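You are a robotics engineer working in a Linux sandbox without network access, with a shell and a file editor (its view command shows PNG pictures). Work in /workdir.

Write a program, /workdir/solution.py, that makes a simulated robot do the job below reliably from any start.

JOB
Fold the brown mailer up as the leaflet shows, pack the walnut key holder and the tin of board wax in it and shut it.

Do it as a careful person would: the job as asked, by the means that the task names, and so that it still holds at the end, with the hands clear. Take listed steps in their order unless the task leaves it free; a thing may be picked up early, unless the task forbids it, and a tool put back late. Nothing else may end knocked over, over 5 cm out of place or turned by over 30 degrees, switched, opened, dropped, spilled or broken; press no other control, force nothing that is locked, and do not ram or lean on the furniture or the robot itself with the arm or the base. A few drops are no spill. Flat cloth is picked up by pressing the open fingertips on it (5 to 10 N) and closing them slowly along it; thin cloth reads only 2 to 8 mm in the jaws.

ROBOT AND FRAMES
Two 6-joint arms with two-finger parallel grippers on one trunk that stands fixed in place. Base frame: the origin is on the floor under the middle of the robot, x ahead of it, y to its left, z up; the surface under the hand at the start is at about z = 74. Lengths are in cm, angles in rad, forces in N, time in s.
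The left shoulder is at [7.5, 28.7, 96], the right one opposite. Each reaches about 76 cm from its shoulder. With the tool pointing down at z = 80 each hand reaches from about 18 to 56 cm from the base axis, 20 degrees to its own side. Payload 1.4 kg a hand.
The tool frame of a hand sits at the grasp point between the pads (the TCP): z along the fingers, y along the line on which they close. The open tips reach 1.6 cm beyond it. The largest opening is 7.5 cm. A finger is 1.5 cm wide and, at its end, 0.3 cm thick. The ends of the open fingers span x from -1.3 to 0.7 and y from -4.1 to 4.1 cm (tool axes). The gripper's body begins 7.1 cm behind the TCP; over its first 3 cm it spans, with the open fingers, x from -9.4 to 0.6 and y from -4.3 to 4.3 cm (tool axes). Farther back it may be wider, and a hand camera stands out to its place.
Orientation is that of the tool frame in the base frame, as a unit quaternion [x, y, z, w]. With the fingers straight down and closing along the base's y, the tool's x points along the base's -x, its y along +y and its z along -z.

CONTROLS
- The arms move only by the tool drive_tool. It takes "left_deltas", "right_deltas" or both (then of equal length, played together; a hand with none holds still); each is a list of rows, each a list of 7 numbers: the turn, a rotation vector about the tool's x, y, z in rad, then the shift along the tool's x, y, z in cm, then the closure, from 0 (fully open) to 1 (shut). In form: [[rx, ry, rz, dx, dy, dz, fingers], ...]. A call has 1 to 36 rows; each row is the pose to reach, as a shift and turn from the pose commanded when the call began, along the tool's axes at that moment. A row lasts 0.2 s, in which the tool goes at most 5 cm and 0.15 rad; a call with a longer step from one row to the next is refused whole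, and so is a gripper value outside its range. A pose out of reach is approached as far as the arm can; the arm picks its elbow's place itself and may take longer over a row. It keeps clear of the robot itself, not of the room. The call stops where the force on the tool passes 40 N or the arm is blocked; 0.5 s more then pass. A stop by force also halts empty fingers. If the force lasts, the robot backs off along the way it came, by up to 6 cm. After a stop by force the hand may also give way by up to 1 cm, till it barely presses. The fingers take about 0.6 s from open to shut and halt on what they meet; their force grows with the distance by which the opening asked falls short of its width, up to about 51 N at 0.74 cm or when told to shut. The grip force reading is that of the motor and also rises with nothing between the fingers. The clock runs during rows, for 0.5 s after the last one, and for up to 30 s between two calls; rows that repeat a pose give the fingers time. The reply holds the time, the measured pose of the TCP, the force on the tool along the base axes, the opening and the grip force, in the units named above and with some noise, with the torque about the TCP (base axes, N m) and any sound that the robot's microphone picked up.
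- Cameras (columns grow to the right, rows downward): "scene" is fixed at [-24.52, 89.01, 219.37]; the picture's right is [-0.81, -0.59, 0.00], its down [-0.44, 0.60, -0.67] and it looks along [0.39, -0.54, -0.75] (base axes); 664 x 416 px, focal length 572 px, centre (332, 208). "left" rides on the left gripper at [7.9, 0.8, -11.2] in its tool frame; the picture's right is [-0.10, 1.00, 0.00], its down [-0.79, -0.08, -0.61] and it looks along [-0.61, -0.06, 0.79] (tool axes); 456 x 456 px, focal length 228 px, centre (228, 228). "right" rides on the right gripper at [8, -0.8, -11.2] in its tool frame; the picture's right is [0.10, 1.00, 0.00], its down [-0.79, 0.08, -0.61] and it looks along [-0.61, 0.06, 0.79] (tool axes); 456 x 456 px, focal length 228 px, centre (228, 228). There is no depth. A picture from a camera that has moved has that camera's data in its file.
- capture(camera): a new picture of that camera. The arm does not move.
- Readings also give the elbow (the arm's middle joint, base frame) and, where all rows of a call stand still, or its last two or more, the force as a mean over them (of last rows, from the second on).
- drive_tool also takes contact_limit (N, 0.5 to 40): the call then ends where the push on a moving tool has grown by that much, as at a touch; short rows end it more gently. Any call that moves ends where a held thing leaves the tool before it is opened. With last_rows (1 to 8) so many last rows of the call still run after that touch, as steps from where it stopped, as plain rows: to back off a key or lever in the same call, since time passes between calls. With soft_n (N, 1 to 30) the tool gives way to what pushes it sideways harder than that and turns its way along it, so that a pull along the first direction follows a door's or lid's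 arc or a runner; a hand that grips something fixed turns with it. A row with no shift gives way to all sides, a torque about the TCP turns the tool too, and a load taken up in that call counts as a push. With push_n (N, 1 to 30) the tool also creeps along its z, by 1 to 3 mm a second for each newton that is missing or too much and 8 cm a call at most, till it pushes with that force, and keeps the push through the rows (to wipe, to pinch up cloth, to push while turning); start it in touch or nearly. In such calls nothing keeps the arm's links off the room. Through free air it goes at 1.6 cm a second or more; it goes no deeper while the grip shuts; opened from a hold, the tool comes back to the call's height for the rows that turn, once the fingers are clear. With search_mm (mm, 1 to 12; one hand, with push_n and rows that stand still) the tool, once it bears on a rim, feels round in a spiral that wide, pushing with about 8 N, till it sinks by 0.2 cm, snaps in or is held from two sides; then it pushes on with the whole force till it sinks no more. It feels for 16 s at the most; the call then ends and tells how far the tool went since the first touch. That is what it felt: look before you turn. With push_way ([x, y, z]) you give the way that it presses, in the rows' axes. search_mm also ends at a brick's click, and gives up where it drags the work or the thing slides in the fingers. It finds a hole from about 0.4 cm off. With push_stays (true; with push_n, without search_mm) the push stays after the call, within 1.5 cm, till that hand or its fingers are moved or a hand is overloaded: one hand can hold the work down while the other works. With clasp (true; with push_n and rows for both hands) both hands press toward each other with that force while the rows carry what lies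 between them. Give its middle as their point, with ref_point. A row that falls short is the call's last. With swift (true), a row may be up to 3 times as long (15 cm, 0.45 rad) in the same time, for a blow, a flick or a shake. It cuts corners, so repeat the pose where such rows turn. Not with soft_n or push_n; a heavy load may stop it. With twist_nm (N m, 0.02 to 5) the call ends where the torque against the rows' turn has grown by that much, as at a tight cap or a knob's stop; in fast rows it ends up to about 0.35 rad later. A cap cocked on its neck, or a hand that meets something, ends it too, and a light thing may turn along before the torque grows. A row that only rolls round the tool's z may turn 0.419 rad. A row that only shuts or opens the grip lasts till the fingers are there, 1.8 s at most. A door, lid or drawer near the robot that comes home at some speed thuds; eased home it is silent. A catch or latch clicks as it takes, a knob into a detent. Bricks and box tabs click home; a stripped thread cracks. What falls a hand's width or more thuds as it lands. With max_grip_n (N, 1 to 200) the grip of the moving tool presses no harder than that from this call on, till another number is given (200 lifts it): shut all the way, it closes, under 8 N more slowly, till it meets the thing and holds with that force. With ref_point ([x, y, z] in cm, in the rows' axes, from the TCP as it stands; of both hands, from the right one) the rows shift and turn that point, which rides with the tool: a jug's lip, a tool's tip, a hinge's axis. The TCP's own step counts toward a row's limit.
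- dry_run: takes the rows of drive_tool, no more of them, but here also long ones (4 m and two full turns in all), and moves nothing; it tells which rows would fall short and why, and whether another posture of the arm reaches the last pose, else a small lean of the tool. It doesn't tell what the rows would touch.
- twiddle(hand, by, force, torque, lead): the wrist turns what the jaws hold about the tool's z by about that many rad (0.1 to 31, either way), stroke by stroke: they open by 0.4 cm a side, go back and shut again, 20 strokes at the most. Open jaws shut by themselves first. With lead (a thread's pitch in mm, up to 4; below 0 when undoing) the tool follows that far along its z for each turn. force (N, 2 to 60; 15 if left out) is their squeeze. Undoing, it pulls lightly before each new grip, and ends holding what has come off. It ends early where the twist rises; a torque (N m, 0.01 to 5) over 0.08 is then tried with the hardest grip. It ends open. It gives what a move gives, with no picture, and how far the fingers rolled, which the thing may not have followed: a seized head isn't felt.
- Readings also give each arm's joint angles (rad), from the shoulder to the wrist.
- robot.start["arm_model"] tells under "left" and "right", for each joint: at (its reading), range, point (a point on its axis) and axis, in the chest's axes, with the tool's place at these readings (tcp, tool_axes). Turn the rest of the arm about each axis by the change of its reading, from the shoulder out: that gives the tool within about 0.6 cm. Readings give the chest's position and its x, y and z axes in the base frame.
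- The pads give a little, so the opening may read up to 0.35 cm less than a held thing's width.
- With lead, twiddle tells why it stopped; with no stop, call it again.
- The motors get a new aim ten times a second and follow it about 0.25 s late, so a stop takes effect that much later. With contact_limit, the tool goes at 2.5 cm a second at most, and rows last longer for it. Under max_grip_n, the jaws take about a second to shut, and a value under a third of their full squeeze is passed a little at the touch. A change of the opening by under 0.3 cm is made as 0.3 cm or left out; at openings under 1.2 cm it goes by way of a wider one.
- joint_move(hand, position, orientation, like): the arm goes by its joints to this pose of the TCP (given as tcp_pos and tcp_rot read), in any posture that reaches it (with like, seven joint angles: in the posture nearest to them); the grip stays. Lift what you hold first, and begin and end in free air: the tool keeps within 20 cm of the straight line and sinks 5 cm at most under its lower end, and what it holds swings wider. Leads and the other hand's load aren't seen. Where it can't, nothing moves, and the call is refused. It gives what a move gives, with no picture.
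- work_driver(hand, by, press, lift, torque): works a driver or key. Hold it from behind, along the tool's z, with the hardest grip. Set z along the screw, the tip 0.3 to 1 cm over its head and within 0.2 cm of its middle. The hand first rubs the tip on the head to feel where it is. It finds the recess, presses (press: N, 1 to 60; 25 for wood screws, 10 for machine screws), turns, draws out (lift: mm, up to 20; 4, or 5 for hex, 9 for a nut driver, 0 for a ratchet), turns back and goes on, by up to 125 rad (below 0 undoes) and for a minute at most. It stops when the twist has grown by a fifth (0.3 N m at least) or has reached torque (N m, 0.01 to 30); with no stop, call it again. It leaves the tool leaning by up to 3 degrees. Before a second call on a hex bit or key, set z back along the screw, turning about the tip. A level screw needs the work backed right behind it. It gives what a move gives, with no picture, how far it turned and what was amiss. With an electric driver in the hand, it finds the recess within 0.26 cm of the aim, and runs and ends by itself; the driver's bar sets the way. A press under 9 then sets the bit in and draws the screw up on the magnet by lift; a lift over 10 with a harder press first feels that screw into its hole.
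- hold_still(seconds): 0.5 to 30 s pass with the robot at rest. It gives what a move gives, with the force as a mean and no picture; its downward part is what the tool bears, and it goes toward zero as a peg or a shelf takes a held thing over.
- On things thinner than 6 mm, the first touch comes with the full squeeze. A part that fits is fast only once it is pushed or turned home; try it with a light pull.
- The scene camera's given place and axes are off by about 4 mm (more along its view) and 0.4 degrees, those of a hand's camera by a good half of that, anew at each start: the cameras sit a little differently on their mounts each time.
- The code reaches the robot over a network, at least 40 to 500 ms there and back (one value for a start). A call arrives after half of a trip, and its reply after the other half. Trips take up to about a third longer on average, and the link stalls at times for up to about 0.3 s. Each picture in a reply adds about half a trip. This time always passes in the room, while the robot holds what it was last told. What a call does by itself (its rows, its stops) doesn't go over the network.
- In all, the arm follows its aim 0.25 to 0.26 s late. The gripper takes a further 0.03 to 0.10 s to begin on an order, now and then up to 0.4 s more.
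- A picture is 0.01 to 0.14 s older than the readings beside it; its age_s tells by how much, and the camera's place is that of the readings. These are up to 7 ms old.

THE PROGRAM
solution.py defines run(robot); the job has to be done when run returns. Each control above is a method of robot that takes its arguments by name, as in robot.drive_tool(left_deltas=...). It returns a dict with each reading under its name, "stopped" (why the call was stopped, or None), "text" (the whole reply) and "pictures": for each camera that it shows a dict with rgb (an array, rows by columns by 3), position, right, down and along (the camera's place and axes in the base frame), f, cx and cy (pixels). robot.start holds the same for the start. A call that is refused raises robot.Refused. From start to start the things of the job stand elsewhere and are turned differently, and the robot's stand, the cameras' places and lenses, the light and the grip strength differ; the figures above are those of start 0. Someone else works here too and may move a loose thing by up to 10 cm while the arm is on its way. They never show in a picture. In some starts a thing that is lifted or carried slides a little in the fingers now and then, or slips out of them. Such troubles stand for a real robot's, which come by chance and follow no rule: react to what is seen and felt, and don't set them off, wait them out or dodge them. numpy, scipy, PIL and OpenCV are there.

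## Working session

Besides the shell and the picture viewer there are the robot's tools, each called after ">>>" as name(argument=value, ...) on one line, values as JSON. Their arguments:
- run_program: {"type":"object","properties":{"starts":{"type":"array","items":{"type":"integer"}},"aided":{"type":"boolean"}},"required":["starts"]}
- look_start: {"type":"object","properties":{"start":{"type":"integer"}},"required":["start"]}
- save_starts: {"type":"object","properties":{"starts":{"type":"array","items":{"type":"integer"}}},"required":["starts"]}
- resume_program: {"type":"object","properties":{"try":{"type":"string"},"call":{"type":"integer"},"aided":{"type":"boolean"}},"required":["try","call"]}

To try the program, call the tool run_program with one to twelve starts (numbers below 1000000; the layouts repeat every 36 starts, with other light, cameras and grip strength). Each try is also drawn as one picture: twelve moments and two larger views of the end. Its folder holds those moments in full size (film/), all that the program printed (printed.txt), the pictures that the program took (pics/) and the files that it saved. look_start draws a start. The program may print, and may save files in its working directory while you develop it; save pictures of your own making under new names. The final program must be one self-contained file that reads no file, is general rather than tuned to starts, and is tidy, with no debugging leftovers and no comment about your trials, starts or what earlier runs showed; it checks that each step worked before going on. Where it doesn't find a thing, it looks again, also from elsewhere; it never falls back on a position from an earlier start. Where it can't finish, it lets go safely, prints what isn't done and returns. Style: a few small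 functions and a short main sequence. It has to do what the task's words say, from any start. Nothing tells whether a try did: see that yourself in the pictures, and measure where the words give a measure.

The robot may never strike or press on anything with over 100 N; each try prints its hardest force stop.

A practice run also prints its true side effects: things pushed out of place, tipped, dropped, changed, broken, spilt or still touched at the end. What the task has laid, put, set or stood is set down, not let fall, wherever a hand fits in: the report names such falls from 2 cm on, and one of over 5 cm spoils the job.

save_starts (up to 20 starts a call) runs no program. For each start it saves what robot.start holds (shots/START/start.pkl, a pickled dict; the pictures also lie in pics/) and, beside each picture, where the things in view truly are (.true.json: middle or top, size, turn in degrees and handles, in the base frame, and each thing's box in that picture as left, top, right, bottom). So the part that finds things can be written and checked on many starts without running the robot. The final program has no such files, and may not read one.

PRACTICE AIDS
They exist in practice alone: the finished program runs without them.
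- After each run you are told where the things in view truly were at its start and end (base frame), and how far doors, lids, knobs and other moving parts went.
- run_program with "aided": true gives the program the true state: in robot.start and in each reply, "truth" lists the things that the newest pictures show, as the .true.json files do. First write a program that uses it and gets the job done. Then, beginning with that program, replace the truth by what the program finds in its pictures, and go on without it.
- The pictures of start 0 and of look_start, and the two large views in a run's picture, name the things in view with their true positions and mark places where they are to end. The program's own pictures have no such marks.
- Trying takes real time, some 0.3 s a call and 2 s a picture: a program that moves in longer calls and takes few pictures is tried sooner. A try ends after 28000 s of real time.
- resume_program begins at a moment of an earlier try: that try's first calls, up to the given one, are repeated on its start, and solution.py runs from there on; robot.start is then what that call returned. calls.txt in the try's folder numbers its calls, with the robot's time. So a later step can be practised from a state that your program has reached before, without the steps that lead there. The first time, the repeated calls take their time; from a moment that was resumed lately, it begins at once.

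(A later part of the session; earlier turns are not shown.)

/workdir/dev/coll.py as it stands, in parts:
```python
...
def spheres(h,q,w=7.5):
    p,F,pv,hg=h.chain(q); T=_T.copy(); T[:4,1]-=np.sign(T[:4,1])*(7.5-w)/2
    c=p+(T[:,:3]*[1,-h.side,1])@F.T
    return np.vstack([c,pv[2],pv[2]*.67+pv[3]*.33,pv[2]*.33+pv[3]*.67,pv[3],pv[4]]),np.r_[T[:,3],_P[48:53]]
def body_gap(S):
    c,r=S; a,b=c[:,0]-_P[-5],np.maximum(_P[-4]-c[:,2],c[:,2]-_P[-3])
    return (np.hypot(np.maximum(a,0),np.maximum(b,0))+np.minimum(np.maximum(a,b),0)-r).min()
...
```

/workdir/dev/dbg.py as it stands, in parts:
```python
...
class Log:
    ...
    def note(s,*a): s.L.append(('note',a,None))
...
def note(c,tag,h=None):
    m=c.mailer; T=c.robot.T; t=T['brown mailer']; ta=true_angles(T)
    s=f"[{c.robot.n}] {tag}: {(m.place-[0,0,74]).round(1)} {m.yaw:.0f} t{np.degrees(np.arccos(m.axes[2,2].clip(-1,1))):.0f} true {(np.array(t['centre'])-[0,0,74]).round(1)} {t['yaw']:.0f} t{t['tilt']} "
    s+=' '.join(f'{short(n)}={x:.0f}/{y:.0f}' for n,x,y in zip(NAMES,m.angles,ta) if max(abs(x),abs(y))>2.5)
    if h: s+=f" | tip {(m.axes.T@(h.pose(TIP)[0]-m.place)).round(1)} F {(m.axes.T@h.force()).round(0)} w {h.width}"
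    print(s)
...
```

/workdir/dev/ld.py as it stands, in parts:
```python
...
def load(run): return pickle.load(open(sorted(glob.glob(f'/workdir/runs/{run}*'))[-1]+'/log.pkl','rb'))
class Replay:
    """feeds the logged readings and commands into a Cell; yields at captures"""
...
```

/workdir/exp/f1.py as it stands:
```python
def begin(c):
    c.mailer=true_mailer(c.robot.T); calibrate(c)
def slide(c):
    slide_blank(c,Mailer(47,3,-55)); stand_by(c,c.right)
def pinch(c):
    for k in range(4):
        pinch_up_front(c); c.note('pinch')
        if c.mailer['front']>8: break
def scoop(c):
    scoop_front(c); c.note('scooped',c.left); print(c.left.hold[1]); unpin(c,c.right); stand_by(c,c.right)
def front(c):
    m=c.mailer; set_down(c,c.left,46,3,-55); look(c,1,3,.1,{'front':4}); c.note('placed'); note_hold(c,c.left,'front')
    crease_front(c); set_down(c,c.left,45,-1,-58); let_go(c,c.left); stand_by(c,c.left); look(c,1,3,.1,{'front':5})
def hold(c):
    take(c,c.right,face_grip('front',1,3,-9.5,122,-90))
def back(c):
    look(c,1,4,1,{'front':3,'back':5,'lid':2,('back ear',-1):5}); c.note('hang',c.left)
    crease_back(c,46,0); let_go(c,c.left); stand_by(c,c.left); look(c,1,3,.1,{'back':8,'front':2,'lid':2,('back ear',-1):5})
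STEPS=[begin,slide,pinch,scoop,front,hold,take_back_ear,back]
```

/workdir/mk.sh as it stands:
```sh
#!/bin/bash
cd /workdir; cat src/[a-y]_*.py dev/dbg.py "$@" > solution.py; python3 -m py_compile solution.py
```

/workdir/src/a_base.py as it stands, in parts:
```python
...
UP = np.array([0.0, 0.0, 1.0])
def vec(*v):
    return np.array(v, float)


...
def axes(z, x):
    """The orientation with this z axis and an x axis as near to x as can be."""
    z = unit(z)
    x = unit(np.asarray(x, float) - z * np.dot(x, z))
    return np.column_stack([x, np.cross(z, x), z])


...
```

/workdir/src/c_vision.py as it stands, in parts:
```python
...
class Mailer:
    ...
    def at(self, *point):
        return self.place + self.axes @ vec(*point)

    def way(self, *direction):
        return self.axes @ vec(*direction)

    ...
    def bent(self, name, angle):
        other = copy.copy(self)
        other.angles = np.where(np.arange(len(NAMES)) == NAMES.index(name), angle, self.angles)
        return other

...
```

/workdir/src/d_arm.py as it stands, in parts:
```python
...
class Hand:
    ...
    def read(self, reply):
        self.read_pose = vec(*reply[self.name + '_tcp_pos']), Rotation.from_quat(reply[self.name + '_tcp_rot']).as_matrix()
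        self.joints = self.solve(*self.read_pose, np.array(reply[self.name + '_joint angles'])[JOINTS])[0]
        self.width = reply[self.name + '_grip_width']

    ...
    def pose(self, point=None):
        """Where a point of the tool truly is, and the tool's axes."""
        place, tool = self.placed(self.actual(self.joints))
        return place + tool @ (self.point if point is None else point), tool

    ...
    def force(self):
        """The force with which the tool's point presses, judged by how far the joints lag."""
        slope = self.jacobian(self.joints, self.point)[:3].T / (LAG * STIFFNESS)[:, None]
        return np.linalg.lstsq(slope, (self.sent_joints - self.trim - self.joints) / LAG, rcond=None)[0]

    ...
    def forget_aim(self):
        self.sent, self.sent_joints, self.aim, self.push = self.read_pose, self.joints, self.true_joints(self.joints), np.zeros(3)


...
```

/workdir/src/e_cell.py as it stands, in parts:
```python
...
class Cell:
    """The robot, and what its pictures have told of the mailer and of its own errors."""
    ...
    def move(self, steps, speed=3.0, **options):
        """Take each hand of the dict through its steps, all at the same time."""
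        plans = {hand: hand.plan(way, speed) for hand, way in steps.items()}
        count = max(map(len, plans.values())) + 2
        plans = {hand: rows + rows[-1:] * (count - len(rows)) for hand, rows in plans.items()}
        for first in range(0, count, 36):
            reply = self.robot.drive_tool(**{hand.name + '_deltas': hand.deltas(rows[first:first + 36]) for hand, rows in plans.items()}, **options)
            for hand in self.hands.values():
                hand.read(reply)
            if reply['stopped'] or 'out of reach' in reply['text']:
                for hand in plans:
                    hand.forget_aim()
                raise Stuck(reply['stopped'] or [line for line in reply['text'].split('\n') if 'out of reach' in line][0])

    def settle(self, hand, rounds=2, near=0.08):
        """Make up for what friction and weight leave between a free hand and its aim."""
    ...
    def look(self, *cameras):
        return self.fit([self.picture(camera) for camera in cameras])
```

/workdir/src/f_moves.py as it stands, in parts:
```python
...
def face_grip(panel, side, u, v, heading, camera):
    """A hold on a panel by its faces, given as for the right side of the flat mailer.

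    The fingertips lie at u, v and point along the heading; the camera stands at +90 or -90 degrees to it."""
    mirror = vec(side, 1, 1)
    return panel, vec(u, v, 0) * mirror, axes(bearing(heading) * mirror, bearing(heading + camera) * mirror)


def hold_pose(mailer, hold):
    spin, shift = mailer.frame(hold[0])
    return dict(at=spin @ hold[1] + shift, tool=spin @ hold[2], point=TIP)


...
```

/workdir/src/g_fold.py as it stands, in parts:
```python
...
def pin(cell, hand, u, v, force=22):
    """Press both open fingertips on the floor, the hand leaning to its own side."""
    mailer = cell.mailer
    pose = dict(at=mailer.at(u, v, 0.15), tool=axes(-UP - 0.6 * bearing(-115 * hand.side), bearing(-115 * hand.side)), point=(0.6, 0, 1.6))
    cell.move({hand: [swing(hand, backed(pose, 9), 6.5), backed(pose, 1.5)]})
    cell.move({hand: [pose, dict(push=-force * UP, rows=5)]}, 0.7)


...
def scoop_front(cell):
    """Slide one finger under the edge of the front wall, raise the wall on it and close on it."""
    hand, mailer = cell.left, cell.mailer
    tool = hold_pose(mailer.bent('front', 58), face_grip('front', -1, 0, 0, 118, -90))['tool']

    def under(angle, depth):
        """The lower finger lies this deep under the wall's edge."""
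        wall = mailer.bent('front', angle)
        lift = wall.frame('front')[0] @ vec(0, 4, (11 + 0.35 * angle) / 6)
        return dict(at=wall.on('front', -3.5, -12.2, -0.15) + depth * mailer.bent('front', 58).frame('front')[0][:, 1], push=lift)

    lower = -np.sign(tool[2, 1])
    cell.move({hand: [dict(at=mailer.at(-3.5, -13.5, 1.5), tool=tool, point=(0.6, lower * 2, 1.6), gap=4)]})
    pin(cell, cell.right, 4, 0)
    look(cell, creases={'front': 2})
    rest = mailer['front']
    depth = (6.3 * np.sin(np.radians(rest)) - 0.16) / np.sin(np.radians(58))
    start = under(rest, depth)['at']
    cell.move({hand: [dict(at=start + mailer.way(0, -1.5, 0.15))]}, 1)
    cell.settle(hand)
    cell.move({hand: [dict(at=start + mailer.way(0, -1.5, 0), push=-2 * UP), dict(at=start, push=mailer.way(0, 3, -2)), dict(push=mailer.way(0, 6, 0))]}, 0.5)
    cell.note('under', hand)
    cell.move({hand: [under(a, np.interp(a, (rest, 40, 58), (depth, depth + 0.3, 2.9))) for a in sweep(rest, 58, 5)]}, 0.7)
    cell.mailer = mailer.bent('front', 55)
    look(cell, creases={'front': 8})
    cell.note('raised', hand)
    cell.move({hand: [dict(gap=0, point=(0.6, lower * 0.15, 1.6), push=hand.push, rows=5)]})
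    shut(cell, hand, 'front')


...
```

View /workdir/runs/043_start9/film.png

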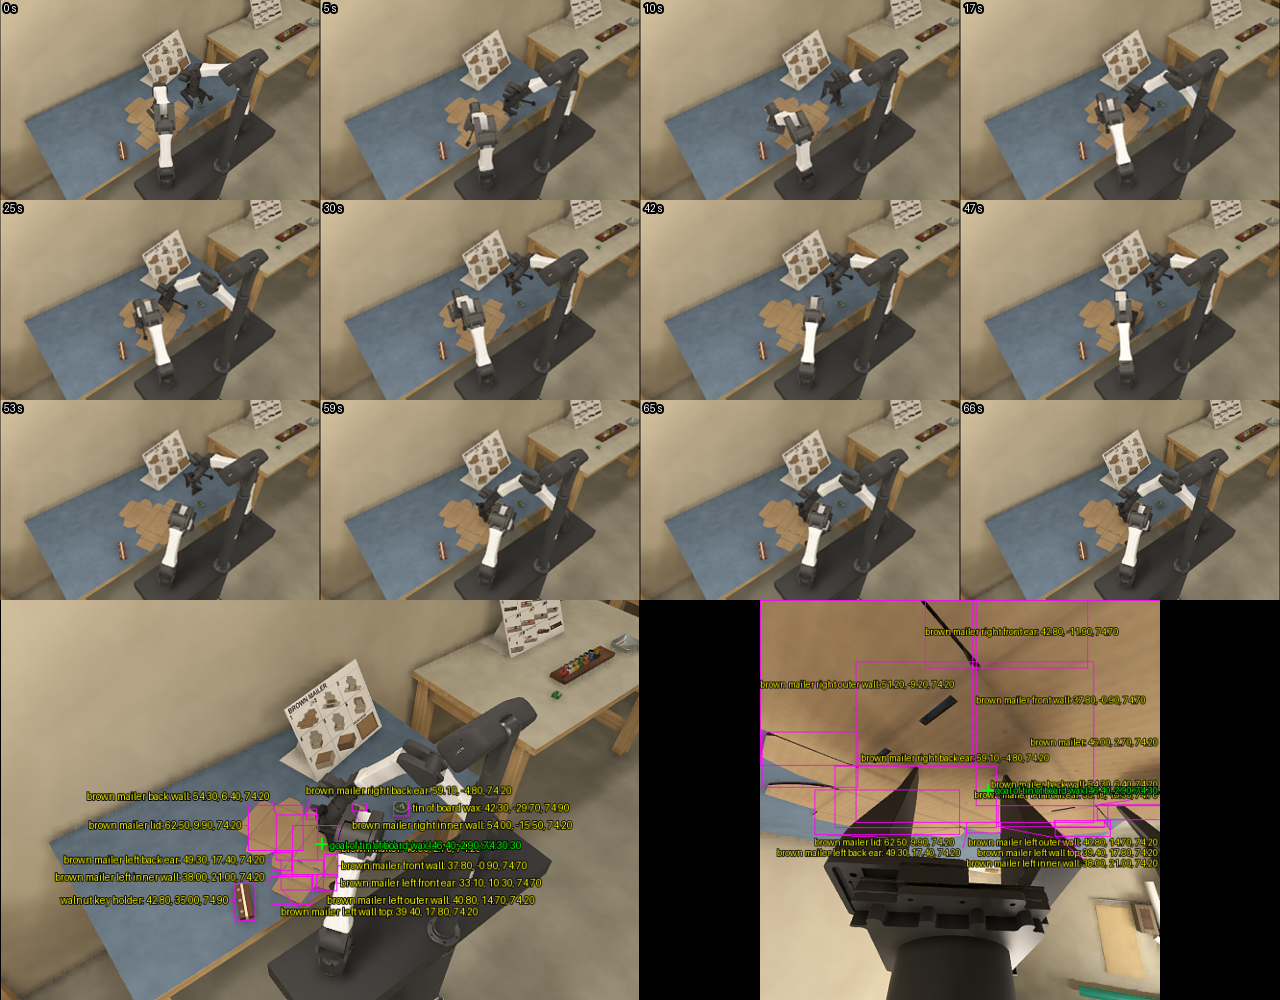

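```bash
cd /workdir; cat > dev/lg.py <<'E'
# python3 dev/lg.py RUN lo hi : readings by call
exec(open('/workdir/dev/ld.py').read())
L=load(sys.argv[1]); lo,hi=int(sys.argv[2]),int(sys.argv[3])
for n,k,r in L[1:]:
    if r and lo<=r['n']<=hi and n!='capture':
        for h in('left','right'):
            if h+'_deltas' in k: print(r['n'],h[0],len(k[h+'_deltas']),np.array(r[h+'_tcp_pos']),'F',np.array(r[h+'_wrist_force']),'w',r[h+'_grip_width'],r[h+'_grip_force'],(r['stopped'] or '')[:40],[l for l in r['text'].split('\n') if 'sound' in l.lower() or 'hear' in l.lower()])
E
python3 dev/lg.py 043 33 41; python3 dev/fv.py 043 36 43 1 2; cat dev/fv.py dev/rs.py
```

```text
33 l 13 [32.26  0.49 78.5 ] F [ 0.1 -0.4  0.8] w 3.98 0.1  []
34 r 11 [46.99 -1.84 77.36] F [-2.3 -1.7  0.4] w 6.49 0.1  []
35 r 10 [46.74 -1.57 75.5 ] F [-2.5 -2.1 24.3] w 6.49 0.0  []
38 l 4 [32.65  1.04 77.11] F [ 0.1 -0.5  1.2] w 3.98 0.2  []
39 l 3 [32.64  1.04 77.09] F [-0.4  0.6  1.2] w 3.98 0.1  []
40 l 3 [32.67  1.06 77.1 ] F [-1.5  0.2  0.5] w 3.98 0.1  []
41 l 8 [33.66  1.9  77.07] F [ 0.6 -0.9  0.4] w 3.98 0.0 stopped in row 6 (left hand): the force  []
4
# overlays of logged fits: fv.py RUN lo hi [scale cols]  (call numbers)
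exec(open('/workdir/dev/ld.py').read())
d=sorted(glob.glob(f'/workdir/runs/{sys.argv[1]}*'))[-1]; lo,hi=map(int,sys.argv[2:4]); sc=float(sys.argv[4]) if sys.argv[4:] else .75
P={r['n']:r for n,k,r in load(sys.argv[1])[1:] if n=='capture'}; ims=[]
for f in pickle.load(open(d+'/fits.pkl','rb')):
    if lo<=f['n']<=hi:
        for n,cam,eye,ax in f['views']:
            v=View(P[n]['pictures'][cam]); v.eye,v.axes=eye,ax; v.rgb=255*(P[n]['pictures'][cam]['rgb']/255.)**.8
            im=draw(thaw(Mailer,f['after']),v,max(sc,1)) if 'raw' not in sys.argv else cv2.resize(v.rgb[:,:,::-1].astype(np.uint8),None,fx=max(sc,1),fy=max(sc,1),interpolation=cv2.INTER_CUBIC)
            if sc<1: im=cv2.resize(im,None,fx=sc,fy=sc,interpolation=cv2.INTER_AREA)
            cv2.putText(im,f'{n} {cam}',(3,14),0,.5,(0,255,255),1); ims.append(im)
print(len(ims)); sheet(ims[:16],int(sys.argv[5]) if sys.argv[5:] else 4)
# append a checkpoint to solution.py: rs.py RUN NAME
import sys,glob,pickle,zlib,base64
d=sorted(glob.glob(f'/workdir/runs/{sys.argv[1]}*'))[-1]; n,s=pickle.load(open(d+'/ck.pkl','rb'))[sys.argv[2]]
open('/workdir/solution.py','a').write(f'\nRESUME={base64.b85encode(zlib.compress(pickle.dumps((sys.argv[2],n,s))))!r}\n'); print('resume',d.split('/')[-1],'call',n)
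```

View /workdir/view/a.png

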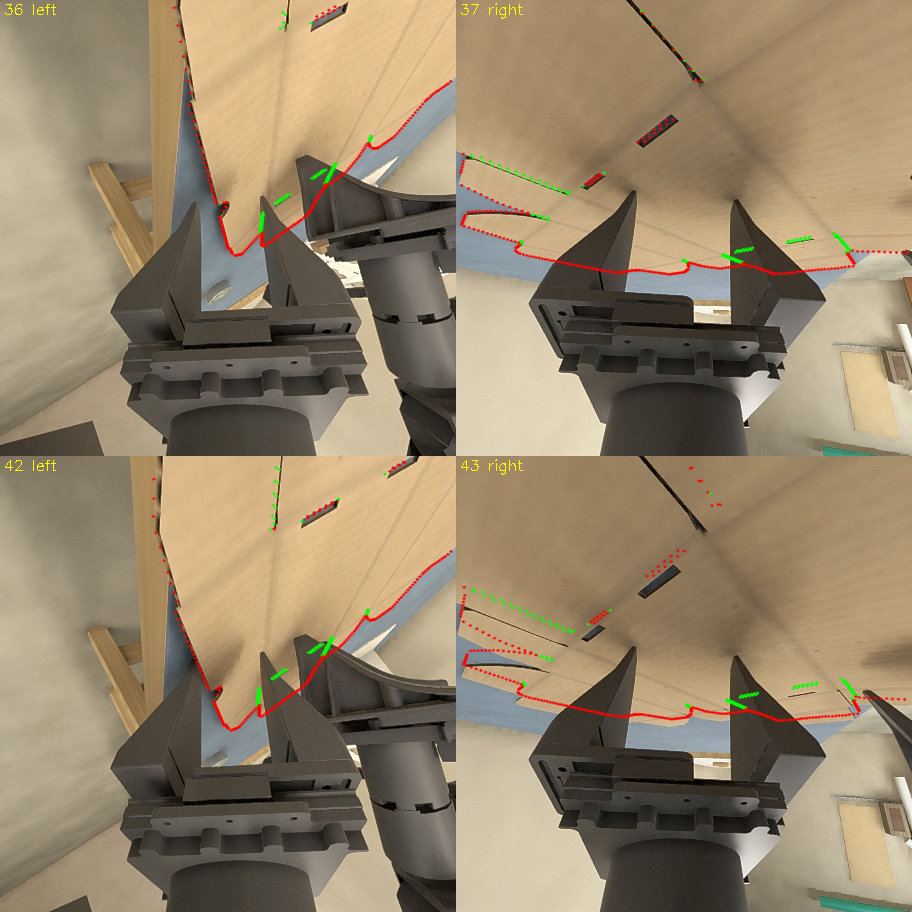

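```bash
cd /workdir; cat > /tmp/a.py <<'E'
exec(open('/workdir/dev/ld.py').read())
L=load('043')
for n,k,r in L[1:]:
    if r and r['n'] in(40,41):
        print(r['text']); print(np.array(k['left_deltas']))
E
python3 /tmp/a.py; cat dev/coll.py
```

```text
t: 63.5
left_tcp_pos: [32.67, 1.06, 77.1]
left_tcp_rot: [0.523, 0.768, 0.082, 0.359]
left_wrist_force: [-1.5, 0.2, 0.5]
left_mean force: [-0.16, 0.15, 0.06]
left_ft_torque: [-0.02, -0.03, -0.03]
left_grip_width: 3.98
left_grip_force: 0.1
left_joint angles: [1.037, 0.539, 0.0, 2.288, -0.323, 2.009, -0.304]
left_elbow: [13.89, 16.6, 118.71]
right_tcp_pos: [46.74, -1.58, 75.49]
right_tcp_rot: [-0.53, 0.811, 0.13, 0.211]
right_wrist_force: [-3.0, -2.7, 24.6]
right_mean force: [-2.48, -2.68, 24.96]
right_ft_torque: [0.12, -0.05, 0.18]
right_grip_width: 6.49
right_grip_force: 0.1
right_joint angles: [0.567, 0.866, 0.0, 1.543, 0.298, 1.312, -0.534]
right_elbow: [24.62, -18.09, 113.1]
left joints allow a turn about the tool's z of: [1.396, -2.443]
chest position: [-0.04, 0.0, 96.01]
chest axes: [[1.0, 0.0, 0.0004], [0.0, 1.0, 0.0], [-0.0004, 0.0, 1.0]]
[[-0.    0.   -0.   -0.11  0.1  -0.05  0.47]
 [-0.    0.   -0.   -0.11  0.1  -0.05  0.47]
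 [-0.    0.   -0.   -0.11  0.1  -0.05  0.47]]
t: 65.2
left_tcp_pos: [33.66, 1.9, 77.07]
left_tcp_rot: [0.521, 0.77, 0.09, 0.356]
left_wrist_force: [0.6, -0.9, 0.4]
left_ft_torque: [0.01, 0.0, 0.02]
left_grip_width: 3.98
left_grip_force: 0.0
left_joint angles: [1.004, 0.539, 0.0, 2.288, -0.326, 2.0, -0.33]
left_elbow: [14.4, 16.92, 118.6]
right_tcp_pos: [47.57, -0.99, 76.24]
right_tcp_rot: [-0.531, 0.804, 0.135, 0.231]
right_wrist_force: [1.1, -0.1, 0.2]
right_ft_torque: [0.06, -0.04, 0.01]
right_grip_width: 6.49
right_grip_force: 0.1
right_joint angles: [0.564, 0.859, 0.0, 1.538, 0.271, 1.299, -0.536]
right_elbow: [24.6, -18.31, 113.31]
left joints allow a turn about the tool's z of: [1.745, -2.443]
chest position: [-0.0, 0.0, 96.01]
chest axes: [[1.0, 0.0, 0.0], [0.0, 1.0, 0.0], [0.0, 0.0, 1.0]]
stops so far: 1, the hardest at 40 N
stopped in row 6 (left hand): the force on the tool passed its limit at 40 N (the readings are from after the stop); the commanded pose is now the measured one
[[ 0.02  0.03  0.01  1.03 -0.64  0.15  0.47]
 [ 0.01  0.03  0.01  0.96  0.1   0.4   0.47]
 [-0.01  0.03  0.01  0.83  0.86  0.65  0.47]
 [-0.03  0.02  0.    0.66  1.64  0.91  0.47]
 [-0.04  0.03  0.    0.75  2.35  1.11  0.47]
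 [-0.13  0.01 -0.01 -0.02  4.5   1.05  0.47]
 [-0.13  0.01 -0.01 -0.02  4.5   1.05  0.47]
 [-0.13  0.01 -0.01 -0.02  4.5   1.05  0.47]]
import numpy as np
_P=np.load('/workdir/dev/coll.npy'); _T=_P[:48].reshape(-1,4); _T=_T[_T[:,3]>0]
def spheres(h,q,w=7.5):
    p,F,pv,hg=h.chain(q); T=_T.copy(); T[:4,1]-=np.sign(T[:4,1])*(7.5-w)/2
    c=p+(T[:,:3]*[1,-h.side,1])@F.T
    return np.vstack([c,pv[2],pv[2]*.67+pv[3]*.33,pv[2]*.33+pv[3]*.67,pv[3],pv[4]]),np.r_[T[:,3],_P[48:53]]
def body_gap(S):
    c,r=S; a,b=c[:,0]-_P[-5],np.maximum(_P[-4]-c[:,2],c[:,2]-_P[-3])
    return (np.hypot(np.maximum(a,0),np.maximum(b,0))+np.minimum(np.maximum(a,b),0)-r).min()
def arm_gap(A,B): return (np.linalg.norm(A[0][:,None]-B[0],axis=2)-A[1][:,None]-B[1]).min()
```

```bash
cd /workdir; cat > /tmp/a.py <<'E'
exec(open('/workdir/dev/ld.py').read()); exec(open('/workdir/dev/hull.py').read())
L=load('043'); c=Cell(Replay(L))
for n,k,r in L[1:]:
    if r and r['n'] in(35,38,40,41):
        for h in c.hands.values(): h.read(r)
        A,B=[coll.spheres(h,h.joints,h.width) for h in c.hands.values()]
        D=np.linalg.norm(A[0][:,None]-B[0],axis=2)-A[1][:,None]-B[1]; i,j=np.unravel_index(D.argmin(),D.shape)
        print(r['n'],D.min(),i,j,A[0][i],B[0][j],A[1][i],B[1][j], coll.body_gap(A),coll.body_gap(B))
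E
python3 /tmp/a.py; ls runs/043_start9/film; python3 -c "
import cv2,glob
f=sorted(glob.glob('/workdir/runs/043_start9/film/*'))[-2]; print(f); im=cv2.imread(f); print(im.shape); cv2.imwrite('/workdir/view/a.png',cv2.resize(im[100:330,200:500],None,fx=3,fy=3,interpolation=cv2.INTER_CUBIC))"
```

```text
35 5.989220155396837 0 3 [34.79  1.32 78.02] [41.33 -2.13 80.2 ] 0.39400284030830673 1.3246615660280223 4.895012704757373 21.317757596881695
38 6.381584243434049 0 3 [35.21  1.83 76.66] [41.33 -2.13 80.19] 0.39400284030830673 1.3246615660280223 4.509741977018806 21.314455003480195
40 6.386857095677544 0 3 [35.23  1.85 76.65] [41.33 -2.14 80.19] 0.39400284030830673 1.3246615660280223 4.495912494275956 21.31760435605699
41 6.681411695463452 0 3 [36.21  2.72 76.63] [42.02 -1.73 80.75] 0.39400284030830673 1.3246615660280223 5.27458478536479 21.439992395512473
00_0s.png
01_5s.png
02_10s.png
03_17s.png
04_25s.png
05_30s.png
06_42s.png
07_47s.png
08_53s.png
09_59s.png
10_65s.png
11_66s.png
/workdir/runs/043_start9/film/10_65s.png
(400, 640, 3)
```

View /workdir/view/a.png

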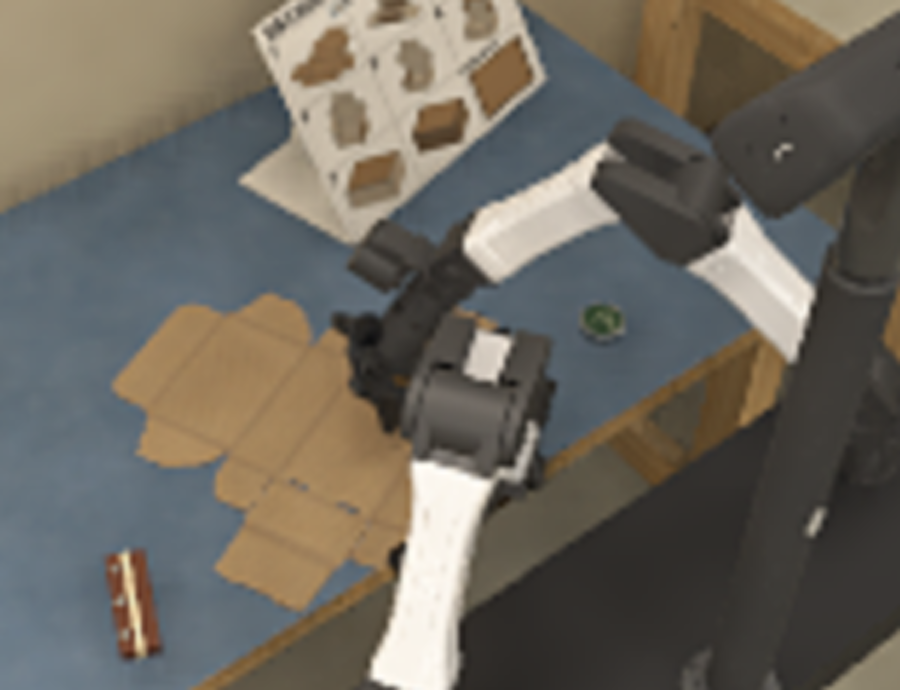

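```bash
cd /workdir; cat exp/e8.py; grep -l "stopped" -r runs/*/printed.txt; for r in runs/03[5-9]* runs/04[0-2]*; do echo $r; tail -n 8 $r/printed.txt | cut -c1-220; done
```

```text
def run(robot):
    robot=Log(robot)
    try: go(robot)
    finally: robot.save()
def go(robot):
    c=Cell(robot); m=c.mailer=true_mailer(robot.T)
    calibrate(c); H=c.left; G=c.right
    def look(u=.3):
        v=[c.picture(H.name),c.picture(G.name)]; m.angles=true_angles(robot.T); c.unsure(1,2,.1,{'front':5}); c.fit(v); return round(true_angles(robot.T)[1],1)
    def st():
        f=lambda y:(m.axes.T@(H.pose(vec(0,s*y,1.6))[0]-m.place))[1:]
        return f'{f(-H.width/2)}{f(H.width/2)} w{H.width} F{(m.axes.T@H.force()).round(1)} tilt {robot.T["brown mailer"]["tilt"]}'
    c.move({c.right:[dict(at=m.at(17,-4,12),tool=axes(m.way(-.4,0,-1),m.way(0,-1,0)))]})
    u=-4; ax=m.way(-1,0,0)
    R=axes(m.way(0,.035,-1),m.way(-1,0,0)); s=np.sign(R[:,1]@m.way(0,1,0))
    rest=0
    for k in range(8):
        lean=0 if rest<9 else .7; cx=.6*(lean>0)
        R=axes(m.way(lean,.035,-1),m.way(-1,0,0)); w=6.3*np.cos(np.radians(rest))+.1; g=w+.6
        c.move({H:[dict(at=m.at(u,-5.7,3),tool=R,point=(cx,s*g/2,1.6),gap=g,rows=5)]},max_grip_n=200); look()
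        c.move({H:[dict(at=m.at(u,-5.7,.6))]},1); c.settle(H)
        P=(0,0,-24)
        c.move({H:[dict(at=m.at(u,-5.7,.15)),dict(point=(cx,s*2,1.6),push=P,rows=5)]},.5)
        c.move({H:[dict(gap=0,at=H.aimed()[0]+m.way(0,.25,0),push=P,rows=2)]},max_grip_n=16); print(st())
        c.move({H:[dict(point=(cx,s*(H.width/2+.1),1.6),push=P,rows=3),dict(tool=turn(ax,6)@R,push=P)]},1)
        c.move({H:[dict(tool=turn(ax,45 if lean else 30)@R,push=P)]},1,max_grip_n=10); print(' up',look(),st())
        c.move({H:[dict(gap=7.5,rows=4),dict(at=H.aimed()[0]+[0,0,3])]},max_grip_n=200); H.trim[:]=0; rest=look(); print(' rest',rest)
        if rest>22: break
    def wall(a,r,n=0): a=np.radians(a); return m.at(u,-5.9-r*np.cos(a)+n*np.sin(a),r*np.sin(a)+n*np.cos(a))
    def tool(a): return turn(ax,a-90)@axes(m.way(np.interp(a,[50,120],[.6,1.0]),0,-1),m.way(-1,0,0))
    c.move({H:[dict(at=m.at(u,-8,9),tool=R,point=TIP)]}); rest=look(); print('rest',rest)
    rest=max(rest,20); cur=55; R=tool(cur); E=wall(rest,6.3,-.15); r=unit(wall(cur,1)-wall(cur,0)); n=wall(cur,0,1)-wall(cur,0)
    c.move({H:[dict(at=E+2*r-.9*n,tool=R,point=(0,-s*2.25,1.6),gap=4.5),dict(at=E-2.6*r-.9*n),dict(at=E-2.6*r-.2*n)]},1.5); print('fork',look(),st())
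    c.move({H:[dict(gap=2.6,point=(0,-s*1.3,1.6),rows=4)]}); print('half',look(),st())
    c.move({H:[dict(gap=0,point=(0,0,1.6),at=H.aimed()[0]+[0,0,1],rows=4)]}); print('grip',look(),st())
    d=np.linalg.norm((m.axes.T@(H.pose()[0]-wall(0,0)))[1:]); print('radius',d)
    for a in (60,90,120,135,150):
        c.move({H:[dict(at=wall(b,d-.2),tool=tool(b)) for b in np.linspace(cur,a,6)[1:]]},2); print(a,look(),st(),m.place,robot.L[-3][2]['left_ft_torque'])
        cur=a
    c.move({H:[dict(at=wall(b,d-.2),tool=tool(b)) for b in np.linspace(cur,90,6)[1:]]},2); print(90,look(),st())
    c.move({H:[dict(gap=6,rows=3)]},max_grip_n=200); print('rest',look())
    for k in range(3): robot.hold_still(seconds=30); print(look())
runs/004_start15/printed.txt
runs/005_start15/printed.txt
runs/032_start15/printed.txt
runs/033_start9/printed.txt
runs/034_start15/printed.txt
runs/039_start9/printed.txt
runs/043_start9/printed.txt
runs/035_start15
runs/036_start9
75 held 7.8 rest 7.8 7.8 F [-0.65 -0.74  1.03] tilt 0 [45.3, 1.6, 74.1] [45.08  1.82 74.15]
90 held 7.8 rest 7.8 7.8 F [-0.79 -0.52  1.29] tilt 0 [45.3, 1.6, 74.1] [45.07  1.83 74.15]
90 held 7.8 rest 7.8 7.8 F [-1.1  -1.09  2.44] tilt 0 [45.3, 1.6, 74.1] [45.11  1.86 74.15]
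105 held 7.8 rest 7.8 7.8 F [-1.02 -1.11  2.11] tilt 0 [45.3, 1.6, 74.1] [45.09  1.85 74.15]
120 held 7.8 rest 7.8 7.8 F [ 0.03 -0.   -0.65] tilt 0 [45.3, 1.6, 74.1] [45.09  1.84 74.15]
135 held 7.8 rest 7.8 7.8 F [ 0.32  0.26 -0.34] tilt 0 [45.3, 1.6, 74.1] [45.08  1.87 74.15]
150 held 7.8 rest 7.8 7.8 F [ 0.73  0.85 -1.23] tilt 0 [45.3, 1.6, 74.1] [45.08  1.86 74.15]
165 held 7.8 rest 7.8 7.8 F [ 1.07  0.94 -1.91] tilt 0 [45.3, 1.6, 74.1] [45.08  1.87 74.15]
runs/037_start9
60 held 26.0 2 rest 14.9 14.7 F [-0.72  1.41  4.53] [ -4.86 -10.66   1.92] [45.2, 1.4, 74.1] [44.99  1.68 74.15]
75 held 30.7 1 rest 17.5 17.0 F [-0.16  3.12  2.8 ] [ -4.9 -10.    2.2] [46.1, 1.5, 74.1] [45.87  1.77 74.15]
90 held 32.7 0 rest 14.0 14.0 F [0.72 3.39 1.5 ] [-5.67 -8.67  2.36] [47.8, 1.2, 74.1] [45.93  1.72 74.15]
90 held 14.0 0 rest 14.0 14.0 F [-0.38  1.29 -1.86] [-3.68 -6.4   4.7 ] [47.7, 1.2, 74.1] [46.13  1.86 74.15]
105 held 14.0 0 rest 14.0 14.0 F [ 0.12  2.1  -2.43] [-3.9  -5.18  4.59] [47.7, 1.2, 74.1] [46.52  1.71 74.15]
120 held 14.0 0 rest 14.0 14.0 F [ 0.    0.62 -0.62] [-4.12 -4.21  3.99] [47.7, 1.2, 74.1] [47.52  1.4  74.15]
135 held 14.0 0 rest 14.0 14.0 F [ 0.2   1.52 -0.97] [-3.86 -2.86  3.75] [47.7, 1.2, 74.1] [47.54  1.4  74.15]
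150 held 14.0 0 rest 14.0 14.0 F [ 0.01  1.67 -1.48] [-3.83 -2.16  2.52] [47.7, 1.2, 74.1] [47.53  1.4  74.15]
runs/038_start9
rest 24.8
60 held 47.8 rest 25.7 25.7 [-6.73  4.03][-6.44  4.22] w0.34 F[ 3.7  2.5 -8.3] tilt 0 [48.8, 1.7, 74.2] [45.19  1.25 74.15]
75 held 37.3 rest 25.5 25.5 [-6.37  3.7 ][-5.97  3.82] w0.41 F[-0.8 -1.2 -0.4] tilt 0 [50.2, 1.3, 74.2] [45.93  1.   74.15]
90 held 21.5 rest 21.5 21.5 [-5.98  3.29][-5.98  3.29] w0.0 F[-2.  -1.1  2.6] tilt 0 [50.3, 1.4, 74.2] [46.03  0.81 74.15]
105 held 21.4 rest 21.4 21.4 [-5.27  3.25][-5.27  3.25] w0.0 F[-0.9 -0.3  1.4] tilt 0 [50.5, 1.4, 74.2] [46.34  0.75 74.15]
120 held 21.4 rest 21.4 21.4 [-4.06  2.75][-4.06  2.75] w0.0 F[-0.8 -0.2  1.1] tilt 0 [50.5, 1.4, 74.2] [46.43  0.73 74.15]
135 held 21.4 rest 21.4 21.4 [-3.6   2.48][-3.6   2.48] w0.0 F[-0.8  0.1  0.9] tilt 0 [50.5, 1.4, 74.2] [46.37  0.67 74.15]
150 held 21.4 rest 18.9 18.9 [-2.93  1.81][-2.93  1.81] w0.0 F[-0.8  0.   1. ] tilt 0 [50.5, 1.4, 74.2] [46.54  0.77 74.15]
runs/039_start9
    try: go(robot)
         ~~^^^^^^^
  File "solution.py", line 612, in go
    c.move({H:[dict(gap=0,point=TIP,at=wall(cur,3.7),rows=8)]},max_grip_n=30); print('grip',look(),st())
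    ~~~~~~^^^^^^^^^^^^^^^^^^^^^^^^^^^^^^^^^^^^^^^^^^^^^^^^^^^^^^^^^^^^^^^^^^^
  File "solution.py", line 447, in move
    raise Stuck(reply['stopped'] or [line for line in reply['text'].split('\n') if 'out of reach' in line][0])
<run_path>.Stuck: stopped in row 8 (left hand): the held thing left the tool; the commanded pose is now the measured one
runs/040_start9
    c.move({H:[dict(at=wall(b,3.5),tool=tool(b)) for b in np.linspace(cur,a,6)[1:]]},2); held=look(); F=st()
    ~~~~~~^^^^^^^^^^^^^^^^^^^^^^^^^^^^^^^^^^^^^^^^^^^^^^^^^^^^^^^^^^^^^^^^^^^^^^^^^^^^^
  File "solution.py", line 437, in move
    plans = {hand: hand.plan(way, speed) for hand, way in steps.items()}
                   ~~~~~~~~~^^^^^^^^^^^^
  File "solution.py", line 389, in plan
    raise Stuck(f'the {self.name} hand does not reach {np.round(place + shift * k, 1)} {joints}')
<run_path>.Stuck: the left hand does not reach [55.3  6.5 77.3] [ 0.24  1.56  0.14  1.37  0.73 -0.95]
runs/041_start9
120 119.2 [-3.73  4.15][-3.49  4.02] w0.27 F[-0.5 -0.8  0.6] tilt 6 [47.58  1.38 74.49] [0.28, -0.09, -0.05]
135 133.8 [-3.31  3.29][-3.12  3.1 ] w0.27 F[-1.   0.   1.3] tilt 4 [48.45  1.69 74.66] [0.19, -0.1, -0.1]
150 140.2 [-2.32  3.44][-2.18  3.21] w0.27 F[-0.2  0.2 -0.6] tilt 7 [48.55  1.92 74.63] [0.1, -0.29, 0.08]
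90 91.8 [-5.98  4.05][-5.71  4.04] w0.27 F[ 2.3  1.5 -2.9] tilt 3
rest 79.5
79.5
79.5
79.5
runs/042_start9
[13] == begin: [44.5  1.4  0.2] -76 t0 true [44.8  1.3  0.1] -76 t0 
[26] pinch: [44.6  1.4  0.1] -76 t0 true [44.8  1.3  0.2] -76 t0 front=9/10
[39] pinch: [45.7  1.2  0.2] -76 t0 true [45.7  0.9  1.9] -76 t9 front=32/20 back=0/4
[39] == pinch: [45.7  1.2  0.2] -76 t0 true [45.7  0.9  1.9] -76 t9 front=32/20 back=0/4
STUCK the left hand missed the front ['scoop:846', 'scoop_front:731', 'shut:641']
[45] end: [45.7  0.6  0.2] -77 t0 true [46.   0.4  0.2] -77 t0 front=51/16
```

```bash
cd /workdir; python3 - <<'E'
import re
p='src/e_cell.py'; s=open(p).read()
s=s.replace("""                for hand in plans:
                    hand.forget_aim()""","""                for hand in self.hands.values():
                    hand.forget_aim()""")
open(p,'w').write(s)
E
cat > exp/f2.py <<'E'
exec_steps=None
def pinch(c): pass
def probe(cell):
    hand, mailer = cell.left, cell.mailer
    tool = hold_pose(mailer.bent('front', 58), face_grip('front', -1, 0, 0, 118, -90))['tool']
    lower = -np.sign(tool[2, 1])
    cell.move({hand: [dict(at=mailer.at(-3.5, -13.5, 1.5), tool=tool, point=(0.6, lower * 2, 1.6), gap=4)]})
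    pin(cell, cell.right, 4, 0, 15)
    look(cell, creases={'front': 2})
    def st(t):
        r=cell.robot.L[-1][2]
        print(t,(mailer.axes.T@(hand.pose()[0]-mailer.place)).round(2),'F',(mailer.axes.T@hand.force()).round(1),'read',(mailer.axes.T@-vec(*r['left_wrist_force'])).round(1),'R',r['right_wrist_force'])
    cell.move({hand: [dict(at=mailer.at(-3.5,-12.9,.3))]},1); cell.settle(hand); st('hover')
    for z in (.1,-.1,-.3,-.5):
        cell.move({hand: [dict(at=mailer.at(-3.5,-12.9,z))]},1); st(z)
    for v in np.arange(-12.6,-10.4,.3):
        cell.move({hand: [dict(at=mailer.at(-3.5,v,-.15))]},1); st(round(v,1))
    look(cell,creases={'front':5}); cell.note('in',hand)
STEPS=[pinch,probe]
E
./mk.sh exp/f2.py; python3 dev/rs.py 043 pinch
```

```text
resume 043_start9 call 32
```

>>> resume_program(try="043_start9", call=32, aided=true)

```text
start 9: the program ran to its end; ended at 79 s after 22 calls; force stops 0; side effects: order box is still touched; order box front is still touched; picture: runs/044_start9/film.png
truly, at the start (base frame, cm): brown mailer middle [44.8, 1.3, 74.1], turned -76.0 degrees; walnut key holder middle [42.8, 35.0, 74.9], turned 156.0 degrees; brown mailer inside top [45.2, 1.4, 74.3], turned -76.0 degrees; tin of board wax middle [42.3, -29.7, 74.9], turned 151.0 degrees; brown mailer left front ear middle [33.3, 10.9, 74.1], turned to -0.0 degrees (shut 90.0, open 0.0); brown mailer right front ear middle [39.1, -12.6, 74.1], turned to -0.0 degrees (shut 90.0, open 0.0); brown mailer left outer wall middle [41.7, 13.9, 74.1], turned to -0.0 degrees (shut 90.0, open 0.0); brown mailer left wall top middle [40.9, 17.3, 74.1], turned to 0.0 degrees (shut 90.0, open 0.0); brown mailer left inner wall middle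 [40.1, 20.6, 74.1], turned to 0.0 degrees (shut 90.0, open 0.0); brown mailer front wall middle [36.1, -0.9, 74.1], turned to 0.0 degrees (shut 90.0, open 0.0); brown mailer right outer wall middle [48.0, -11.3, 74.1], turned to -0.0 degrees (shut 90.0, open 0.0); brown mailer right wall top middle [48.8, -14.7, 74.1], turned to 0.0 degrees (shut 90.0, open 0.0); brown mailer left back ear middle [50.6, 15.2, 74.1], turned to 0.0 degrees (shut 90.0, open 0.0); brown mailer right inner wall middle [49.6, -18.1, 74.1], turned to 0.0 degrees (shut 90.0, open 0.0); brown mailer back wall middle [53.6, 3.5, 74.1], turned to -0.0 degrees (shut 90.0, open 0.0); brown mailer right back ear middle [56.4, -8.3, 74.1], turned to 0.0 degrees (shut 90.0, open 0.0)
truly, at the end (base frame, cm): brown mailer middle [46.0, 2.6, 74.1], turned -66.0 degrees; walnut key holder middle [42.8, 35.0, 74.9], turned 156.0 degrees; brown mailer inside top [46.3, 2.8, 74.3], turned -66.0 degrees; tin of board wax middle [42.3, -29.7, 74.9], turned 151.0 degrees; brown mailer front wall middle [37.7, -0.9, 74.8], turned to 11.1 degrees (shut 90.0, open 0.0); brown mailer right outer wall middle [51.2, -9.3, 74.2], turned to 0.0 degrees (shut 90.0, open 0.0); brown mailer left front ear middle [33.0, 10.2, 74.7], turned to 0.0 degrees (shut 90.0, open 0.0); brown mailer back wall middle [54.3, 6.3, 74.1], turned to -0.0 degrees (shut 90.0, open 0.0); brown mailer right front ear middle [42.7, -12.0, 74.7], turned to 0.0 degrees (shut 90.0, open 0.0); brown mailer right back ear middle [59.0, -4.9, 74.2], turned to 0.0 degrees (shut 90.0, open 0.0); brown mailer left outer wall middle [40.8, 14.6, 74.2], turned to 0.0 degrees (shut 90.0, open 0.0); brown mailer right inner wall middle [53.9, -15.6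, 74.2], turned to 0.0 degrees (shut 90.0, open 0.0); brown mailer left wall top middle [39.4, 17.8, 74.2], turned to -0.0 degrees (shut 90.0, open 0.0); brown mailer lid middle [62.4, 9.8, 74.1], turned to 0.0 degrees (shut 90.0, open 0.0); brown mailer left back ear middle [49.3, 17.3, 74.2], turned to 0.0 degrees (shut 90.0, open 0.0); brown mailer left inner wall middle [38.0, 20.9, 74.2], turned to -0.0 degrees (shut 90.0, open 0.0)
truly, parts that move: brown mailer left front ear turns from 90 (shut) to 0 (open) degrees: -0 at the start, -0 to -0 on the way, 0 at the end; brown mailer right front ear turns from 90 (shut) to 0 (open) degrees: -0 at the start, -0 to -0 on the way, 0 at the end; brown mailer left outer wall turns from 90 (shut) to 0 (open) degrees: -0 at the start, -0 to -0 on the way, 0 at the end; brown mailer left wall top turns from 90 (shut) to 0 (open) degrees: 0 at the start, 0 to 0 on the way, -0 at the end; brown mailer left inner wall turns from 90 (shut) to 0 (open) degrees: 0 at the start, 0 to 0 on the way, -0 at the end; brown mailer front wall turns from 90 (shut) to 0 (open) degrees: 0 at the start, 0 to 33 on the way, 11.1 at the end; brown mailer right outer wall turns from 90 (shut) to 0 (open) degrees: -0 at the start, -0 to -0 on the way, 0 at the end; brown mailer right wall top turns from 90 (shut) to 0 (open) degrees: 0 at the start, 0 to 0 on the way, 0 at the end
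hover [ -3.52 -12.9    0.11] F [ 0.5  0.7 -1.7] read [-1.3  0.9 -0.4] R [-3.7, -2.4, 17.0]
0.1 [ -3.39 -12.85   0.17] F [ 0.4  0.5 -1.3] read [ 0.   0.3 -0.3] R [-4.4, -3.6, 17.6]
-0.1 [ -3.45 -12.84   0.04] F [ 0.5  0.5 -1.3] read [ 0.3  1.  -2. ] R [-3.4, -2.7, 18.1]
-0.3 [ -3.48 -12.84  -0.01] F [ 1.1  0.9 -2.3] read [ 1.5  1.2 -3.3] R [-3.4, -2.6, 17.9]
-0.5 [ -3.48 -12.86  -0.01] F [ 1.4  1.1 -2.5] read [ 2.5  1.5 -6.2] R [-2.7, -2.7, 17.4]
-12.6 [ -3.52 -12.57   0.  ] F [-0.6 -0.2 -0.3] read [-1.1  1.2  0.7] R [-3.3, -2.3, 19.1]
-12.3 [ -3.61 -12.33   0.01] F [ 0.8  0.8 -1.8] read [0.4 0.6 1.2] R [-3.2, -2.5, 18.7]
-12.0 [ -3.64 -11.89   0.02] F [ 0.4  0.1 -0.6] read [-0.  -0.1  0.3] R [-2.6, -2.7, 17.9]
-11.7 [ -3.38 -11.57   0.17] F [ 0.2  0.3 -1.4] read [ 0.2  0.2 -1.4] R [-2.5, -2.5, 17.7]
-11.4 [ -3.39 -11.42   0.06] F [ 0.6  0.8 -2. ] read [ 1.6  0.5 -1.3] R [-2.4, -1.7, 17.9]
-11.1 [ -3.36 -11.38  -0.02] F [ 0.8  1.6 -2.7] read [ 1.8  1.7 -1.6] R [-2.6, -2.1, 16.9]
-10.8 [ -3.38 -11.37  -0.03] F [ 2.2  3.2 -5.5] read [ 3.   3.8 -3.6] R [-2.0, -2.3, 17.7]
-10.5 [ -3.37 -11.35  -0.04] F [ 3.2  4.6 -7.9] read [ 4.4  6.  -6.4] R [-2.8, -1.0, 17.1]
[54] in: [45.8  3.   0.2] -66 t0 true [46.   2.6  0.1] -66 t0 front=12/11 | tip [-2.8 -9.9  1.2] F [ 3.  5. -8.] w 3.98
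[54] == probe: [45.8  3.   0.2] -66 t0 true [46.   2.6  0.1] -66 t0 front=12/11
```

```bash
cd /workdir; python3 - <<'E'
p='src/g_fold.py'; s=open(p).read()
s=s.replace("""    cell.move({hand: [dict(at=start + mailer.way(0, -1.5, 0), push=-2 * UP), dict(at=start, push=mailer.way(0, 3, -2)), dict(push=mailer.way(0, 6, 0))]}, 0.5)
""","""    cell.move({hand: [dict(at=start + mailer.way(0, -1, 0)), dict(at=start + mailer.way(0, 0.4, 0))]}, 0.4)
""")
s=s.replace("pin(cell, cell.right, 4, 0)","pin(cell, cell.right, 4, 0, 18)")
open(p,'w').write(s)
E
./mk.sh exp/f1.py; python3 dev/rs.py 043 pinch
```

```text
resume 043_start9 call 32
```

>>> resume_program(try="043_start9", call=32, aided=true)

```text
start 9: the program ran to its end; ended at 124 s after 48 calls; force stops 0; side effects: order box front is still touched; picture: runs/045_start9/film.png
truly, at the start (base frame, cm): brown mailer middle [44.8, 1.3, 74.1], turned -76.0 degrees; walnut key holder middle [42.8, 35.0, 74.9], turned 156.0 degrees; brown mailer inside top [45.2, 1.4, 74.3], turned -76.0 degrees; tin of board wax middle [42.3, -29.7, 74.9], turned 151.0 degrees; brown mailer left front ear middle [33.3, 10.9, 74.1], turned to -0.0 degrees (shut 90.0, open 0.0); brown mailer right front ear middle [39.1, -12.6, 74.1], turned to -0.0 degrees (shut 90.0, open 0.0); brown mailer left outer wall middle [41.7, 13.9, 74.1], turned to -0.0 degrees (shut 90.0, open 0.0); brown mailer left wall top middle [40.9, 17.3, 74.1], turned to 0.0 degrees (shut 90.0, open 0.0); brown mailer left inner wall middle [40.1, 20.6, 74.1], turned to 0.0 degrees (shut 90.0, open 0.0); brown mailer front wall middle [36.1, -0.9, 74.1], turned to 0.0 degrees (shut 90.0, open 0.0); brown mailer right outer wall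 middle [48.0, -11.3, 74.1], turned to -0.0 degrees (shut 90.0, open 0.0); brown mailer right wall top middle [48.8, -14.7, 74.1], turned to 0.0 degrees (shut 90.0, open 0.0); brown mailer left back ear middle [50.6, 15.2, 74.1], turned to 0.0 degrees (shut 90.0, open 0.0); brown mailer right inner wall middle [49.6, -18.1, 74.1], turned to 0.0 degrees (shut 90.0, open 0.0); brown mailer back wall middle [53.6, 3.5, 74.1], turned to -0.0 degrees (shut 90.0, open 0.0); brown mailer right back ear middle [56.4, -8.3, 74.1], turned to 0.0 degrees (shut 90.0, open 0.0)
truly, at the end (base frame, cm): brown mailer middle [44.8, -1.1, 75.0], turned -59.0 degrees; walnut key holder middle [42.8, 35.0, 74.9], turned 156.0 degrees; brown mailer inside top [45.2, -0.9, 75.1], turned -59.0 degrees; brown mailer front wall middle [37.8, -5.4, 77.3], turned to 40.3 degrees (shut 90.0, open 0.0); brown mailer right front ear middle [44.1, -15.7, 77.0], turned to -5.7 degrees (shut 90.0, open 0.0); brown mailer left back ear middle [46.1, 13.9, 74.8], turned to 1.1 degrees (shut 90.0, open 0.0); brown mailer left outer wall middle [38.1, 10.0, 75.0], turned to 0.4 degrees (shut 90.0, open 0.0); brown mailer left wall top middle [36.3, 13.0, 75.0], turned to 0.0 degrees (shut 90.0, open 0.0); brown mailer right outer wall middle [51.6, -12.2, 75.0], turned to 0.4 degrees (shut 90.0, open 0.0); brown mailer left inner wall middle [34.5, 15.9, 75.1], turned to -0.0 degrees (shut 90.0, open 0.0); brown mailer left lid wing middle [54.5, 17.7, 74.5], turned to 1.1 degrees (shut 90.0, open 0.0); brown mailer left front ear middle [31.4, 4.9, 77.0], turned to -5.7 degrees (shut 90.0, open 0.0); brown mailer right wall top middle [53.4, -15.1, 75.0], turned to 0.0 degrees (shut 90.0, open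 0.0); brown mailer back wall middle [52.6, 3.6, 74.7], turned to -0.1 degrees (shut 90.0, open 0.0); brown mailer right inner wall middle [55.2, -18.1, 75.1], turned to 0.0 degrees (shut 90.0, open 0.0); brown mailer right back ear middle [58.8, -6.8, 74.7], turned to 0.1 degrees (shut 90.0, open 0.0)
truly, parts that move: brown mailer left front ear turns from 90 (shut) to 0 (open) degrees: -0 at the start, -16.5 to -0 on the way, -5.7 at the end; brown mailer right front ear turns from 90 (shut) to 0 (open) degrees: -0 at the start, -16.5 to -0 on the way, -5.7 at the end; brown mailer left outer wall turns from 90 (shut) to 0 (open) degrees: -0 at the start, -0 to 0.7 on the way, 0.4 at the end; brown mailer left wall top turns from 90 (shut) to 0 (open) degrees: 0 at the start, 0 to 0 on the way, 0 at the end; brown mailer left inner wall turns from 90 (shut) to 0 (open) degrees: 0 at the start, 0 to 0 on the way, -0 at the end; brown mailer front wall turns from 90 (shut) to 0 (open) degrees: 0 at the start, 0 to 144.7 on the way, 40.3 at the end; brown mailer right outer wall turns from 90 (shut) to 0 (open) degrees: -0 at the start, -0 to 0.7 on the way, 0.4 at the end; brown mailer right wall top turns from 90 (shut) to 0 (open) degrees: 0 at the start, 0 to 0 on the way, 0 at the end
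[41] under: [45.7  3.   0.2] -66 t0 true [46.   2.6  0.1] -66 t0 front=12/11 | tip [ -3.1 -11.    1.2] F [  7.   9. -15.] w 3.98
[44] raised: [46.1  3.2  0.2] -68 t0 true [46.4  2.8  0.1] -68 t0 front=50/50 | tip [-3.3 -7.1  3.9] F [ 2.  9. -5.] w 4.05
[48] scooped: [46.6  3.5  0.2] -70 t0 true [47.   3.1  0.1] -71 t0 front=52/59 | tip [-3.2 -8.   3.4] F [1. 1. 0.] w 0.27
[-3.22 -9.86  0.  ]
[50] == scoop: [46.6  3.5  0.2] -70 t0 true [47.   3.1  0.1] -71 t0 front=52/59
[53] placed: [46.4  2.8  0.2] -56 t0 true [46.8  2.9  0.4] -56 t2 front=54/48
[56] bent: [46.8  3.2  0.4] -56 t1 true [46.9  3.1  0.4] -56 t3 front=143/145 Rfe=0/-16 Lfe=0/-16 | tip [-3.3 -2.4  2.4] F [ 0.  1. -5.] w 0.31
[62] == front: [45.5 -0.6  0.1] -58 t0 true [45.6 -0.8  0.2] -58 t0 front=79/78 Rfe=0/-6 Lfe=0/-6
[69] == hold: [45.2 -0.6  0.1] -58 t0 true [45.5 -0.9  0.2] -58 t0 front=80/79 Rfe=-0/-6 Lfe=0/-6
[72] lifted: [43.8 -1.8  4.9] -59 t40 true [44.9 -1.   1. ] -59 t2 front=80/40 Rfe=-0/-6 Lfe=0/-6 | tip [ 2.8 -6.5  3.6] F [1. 1. 7.] w 0.24
STUCK the left hand missed the ('back ear', -1) ['take_back_ear:796', 'take:659', 'shut:641']
[80] end: [43.7 -1.5  4.9] -61 t39 true [44.8 -1.1  1. ] -59 t2 front=79/40 Rfe=-0/-6 Lfe=0/-6
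```

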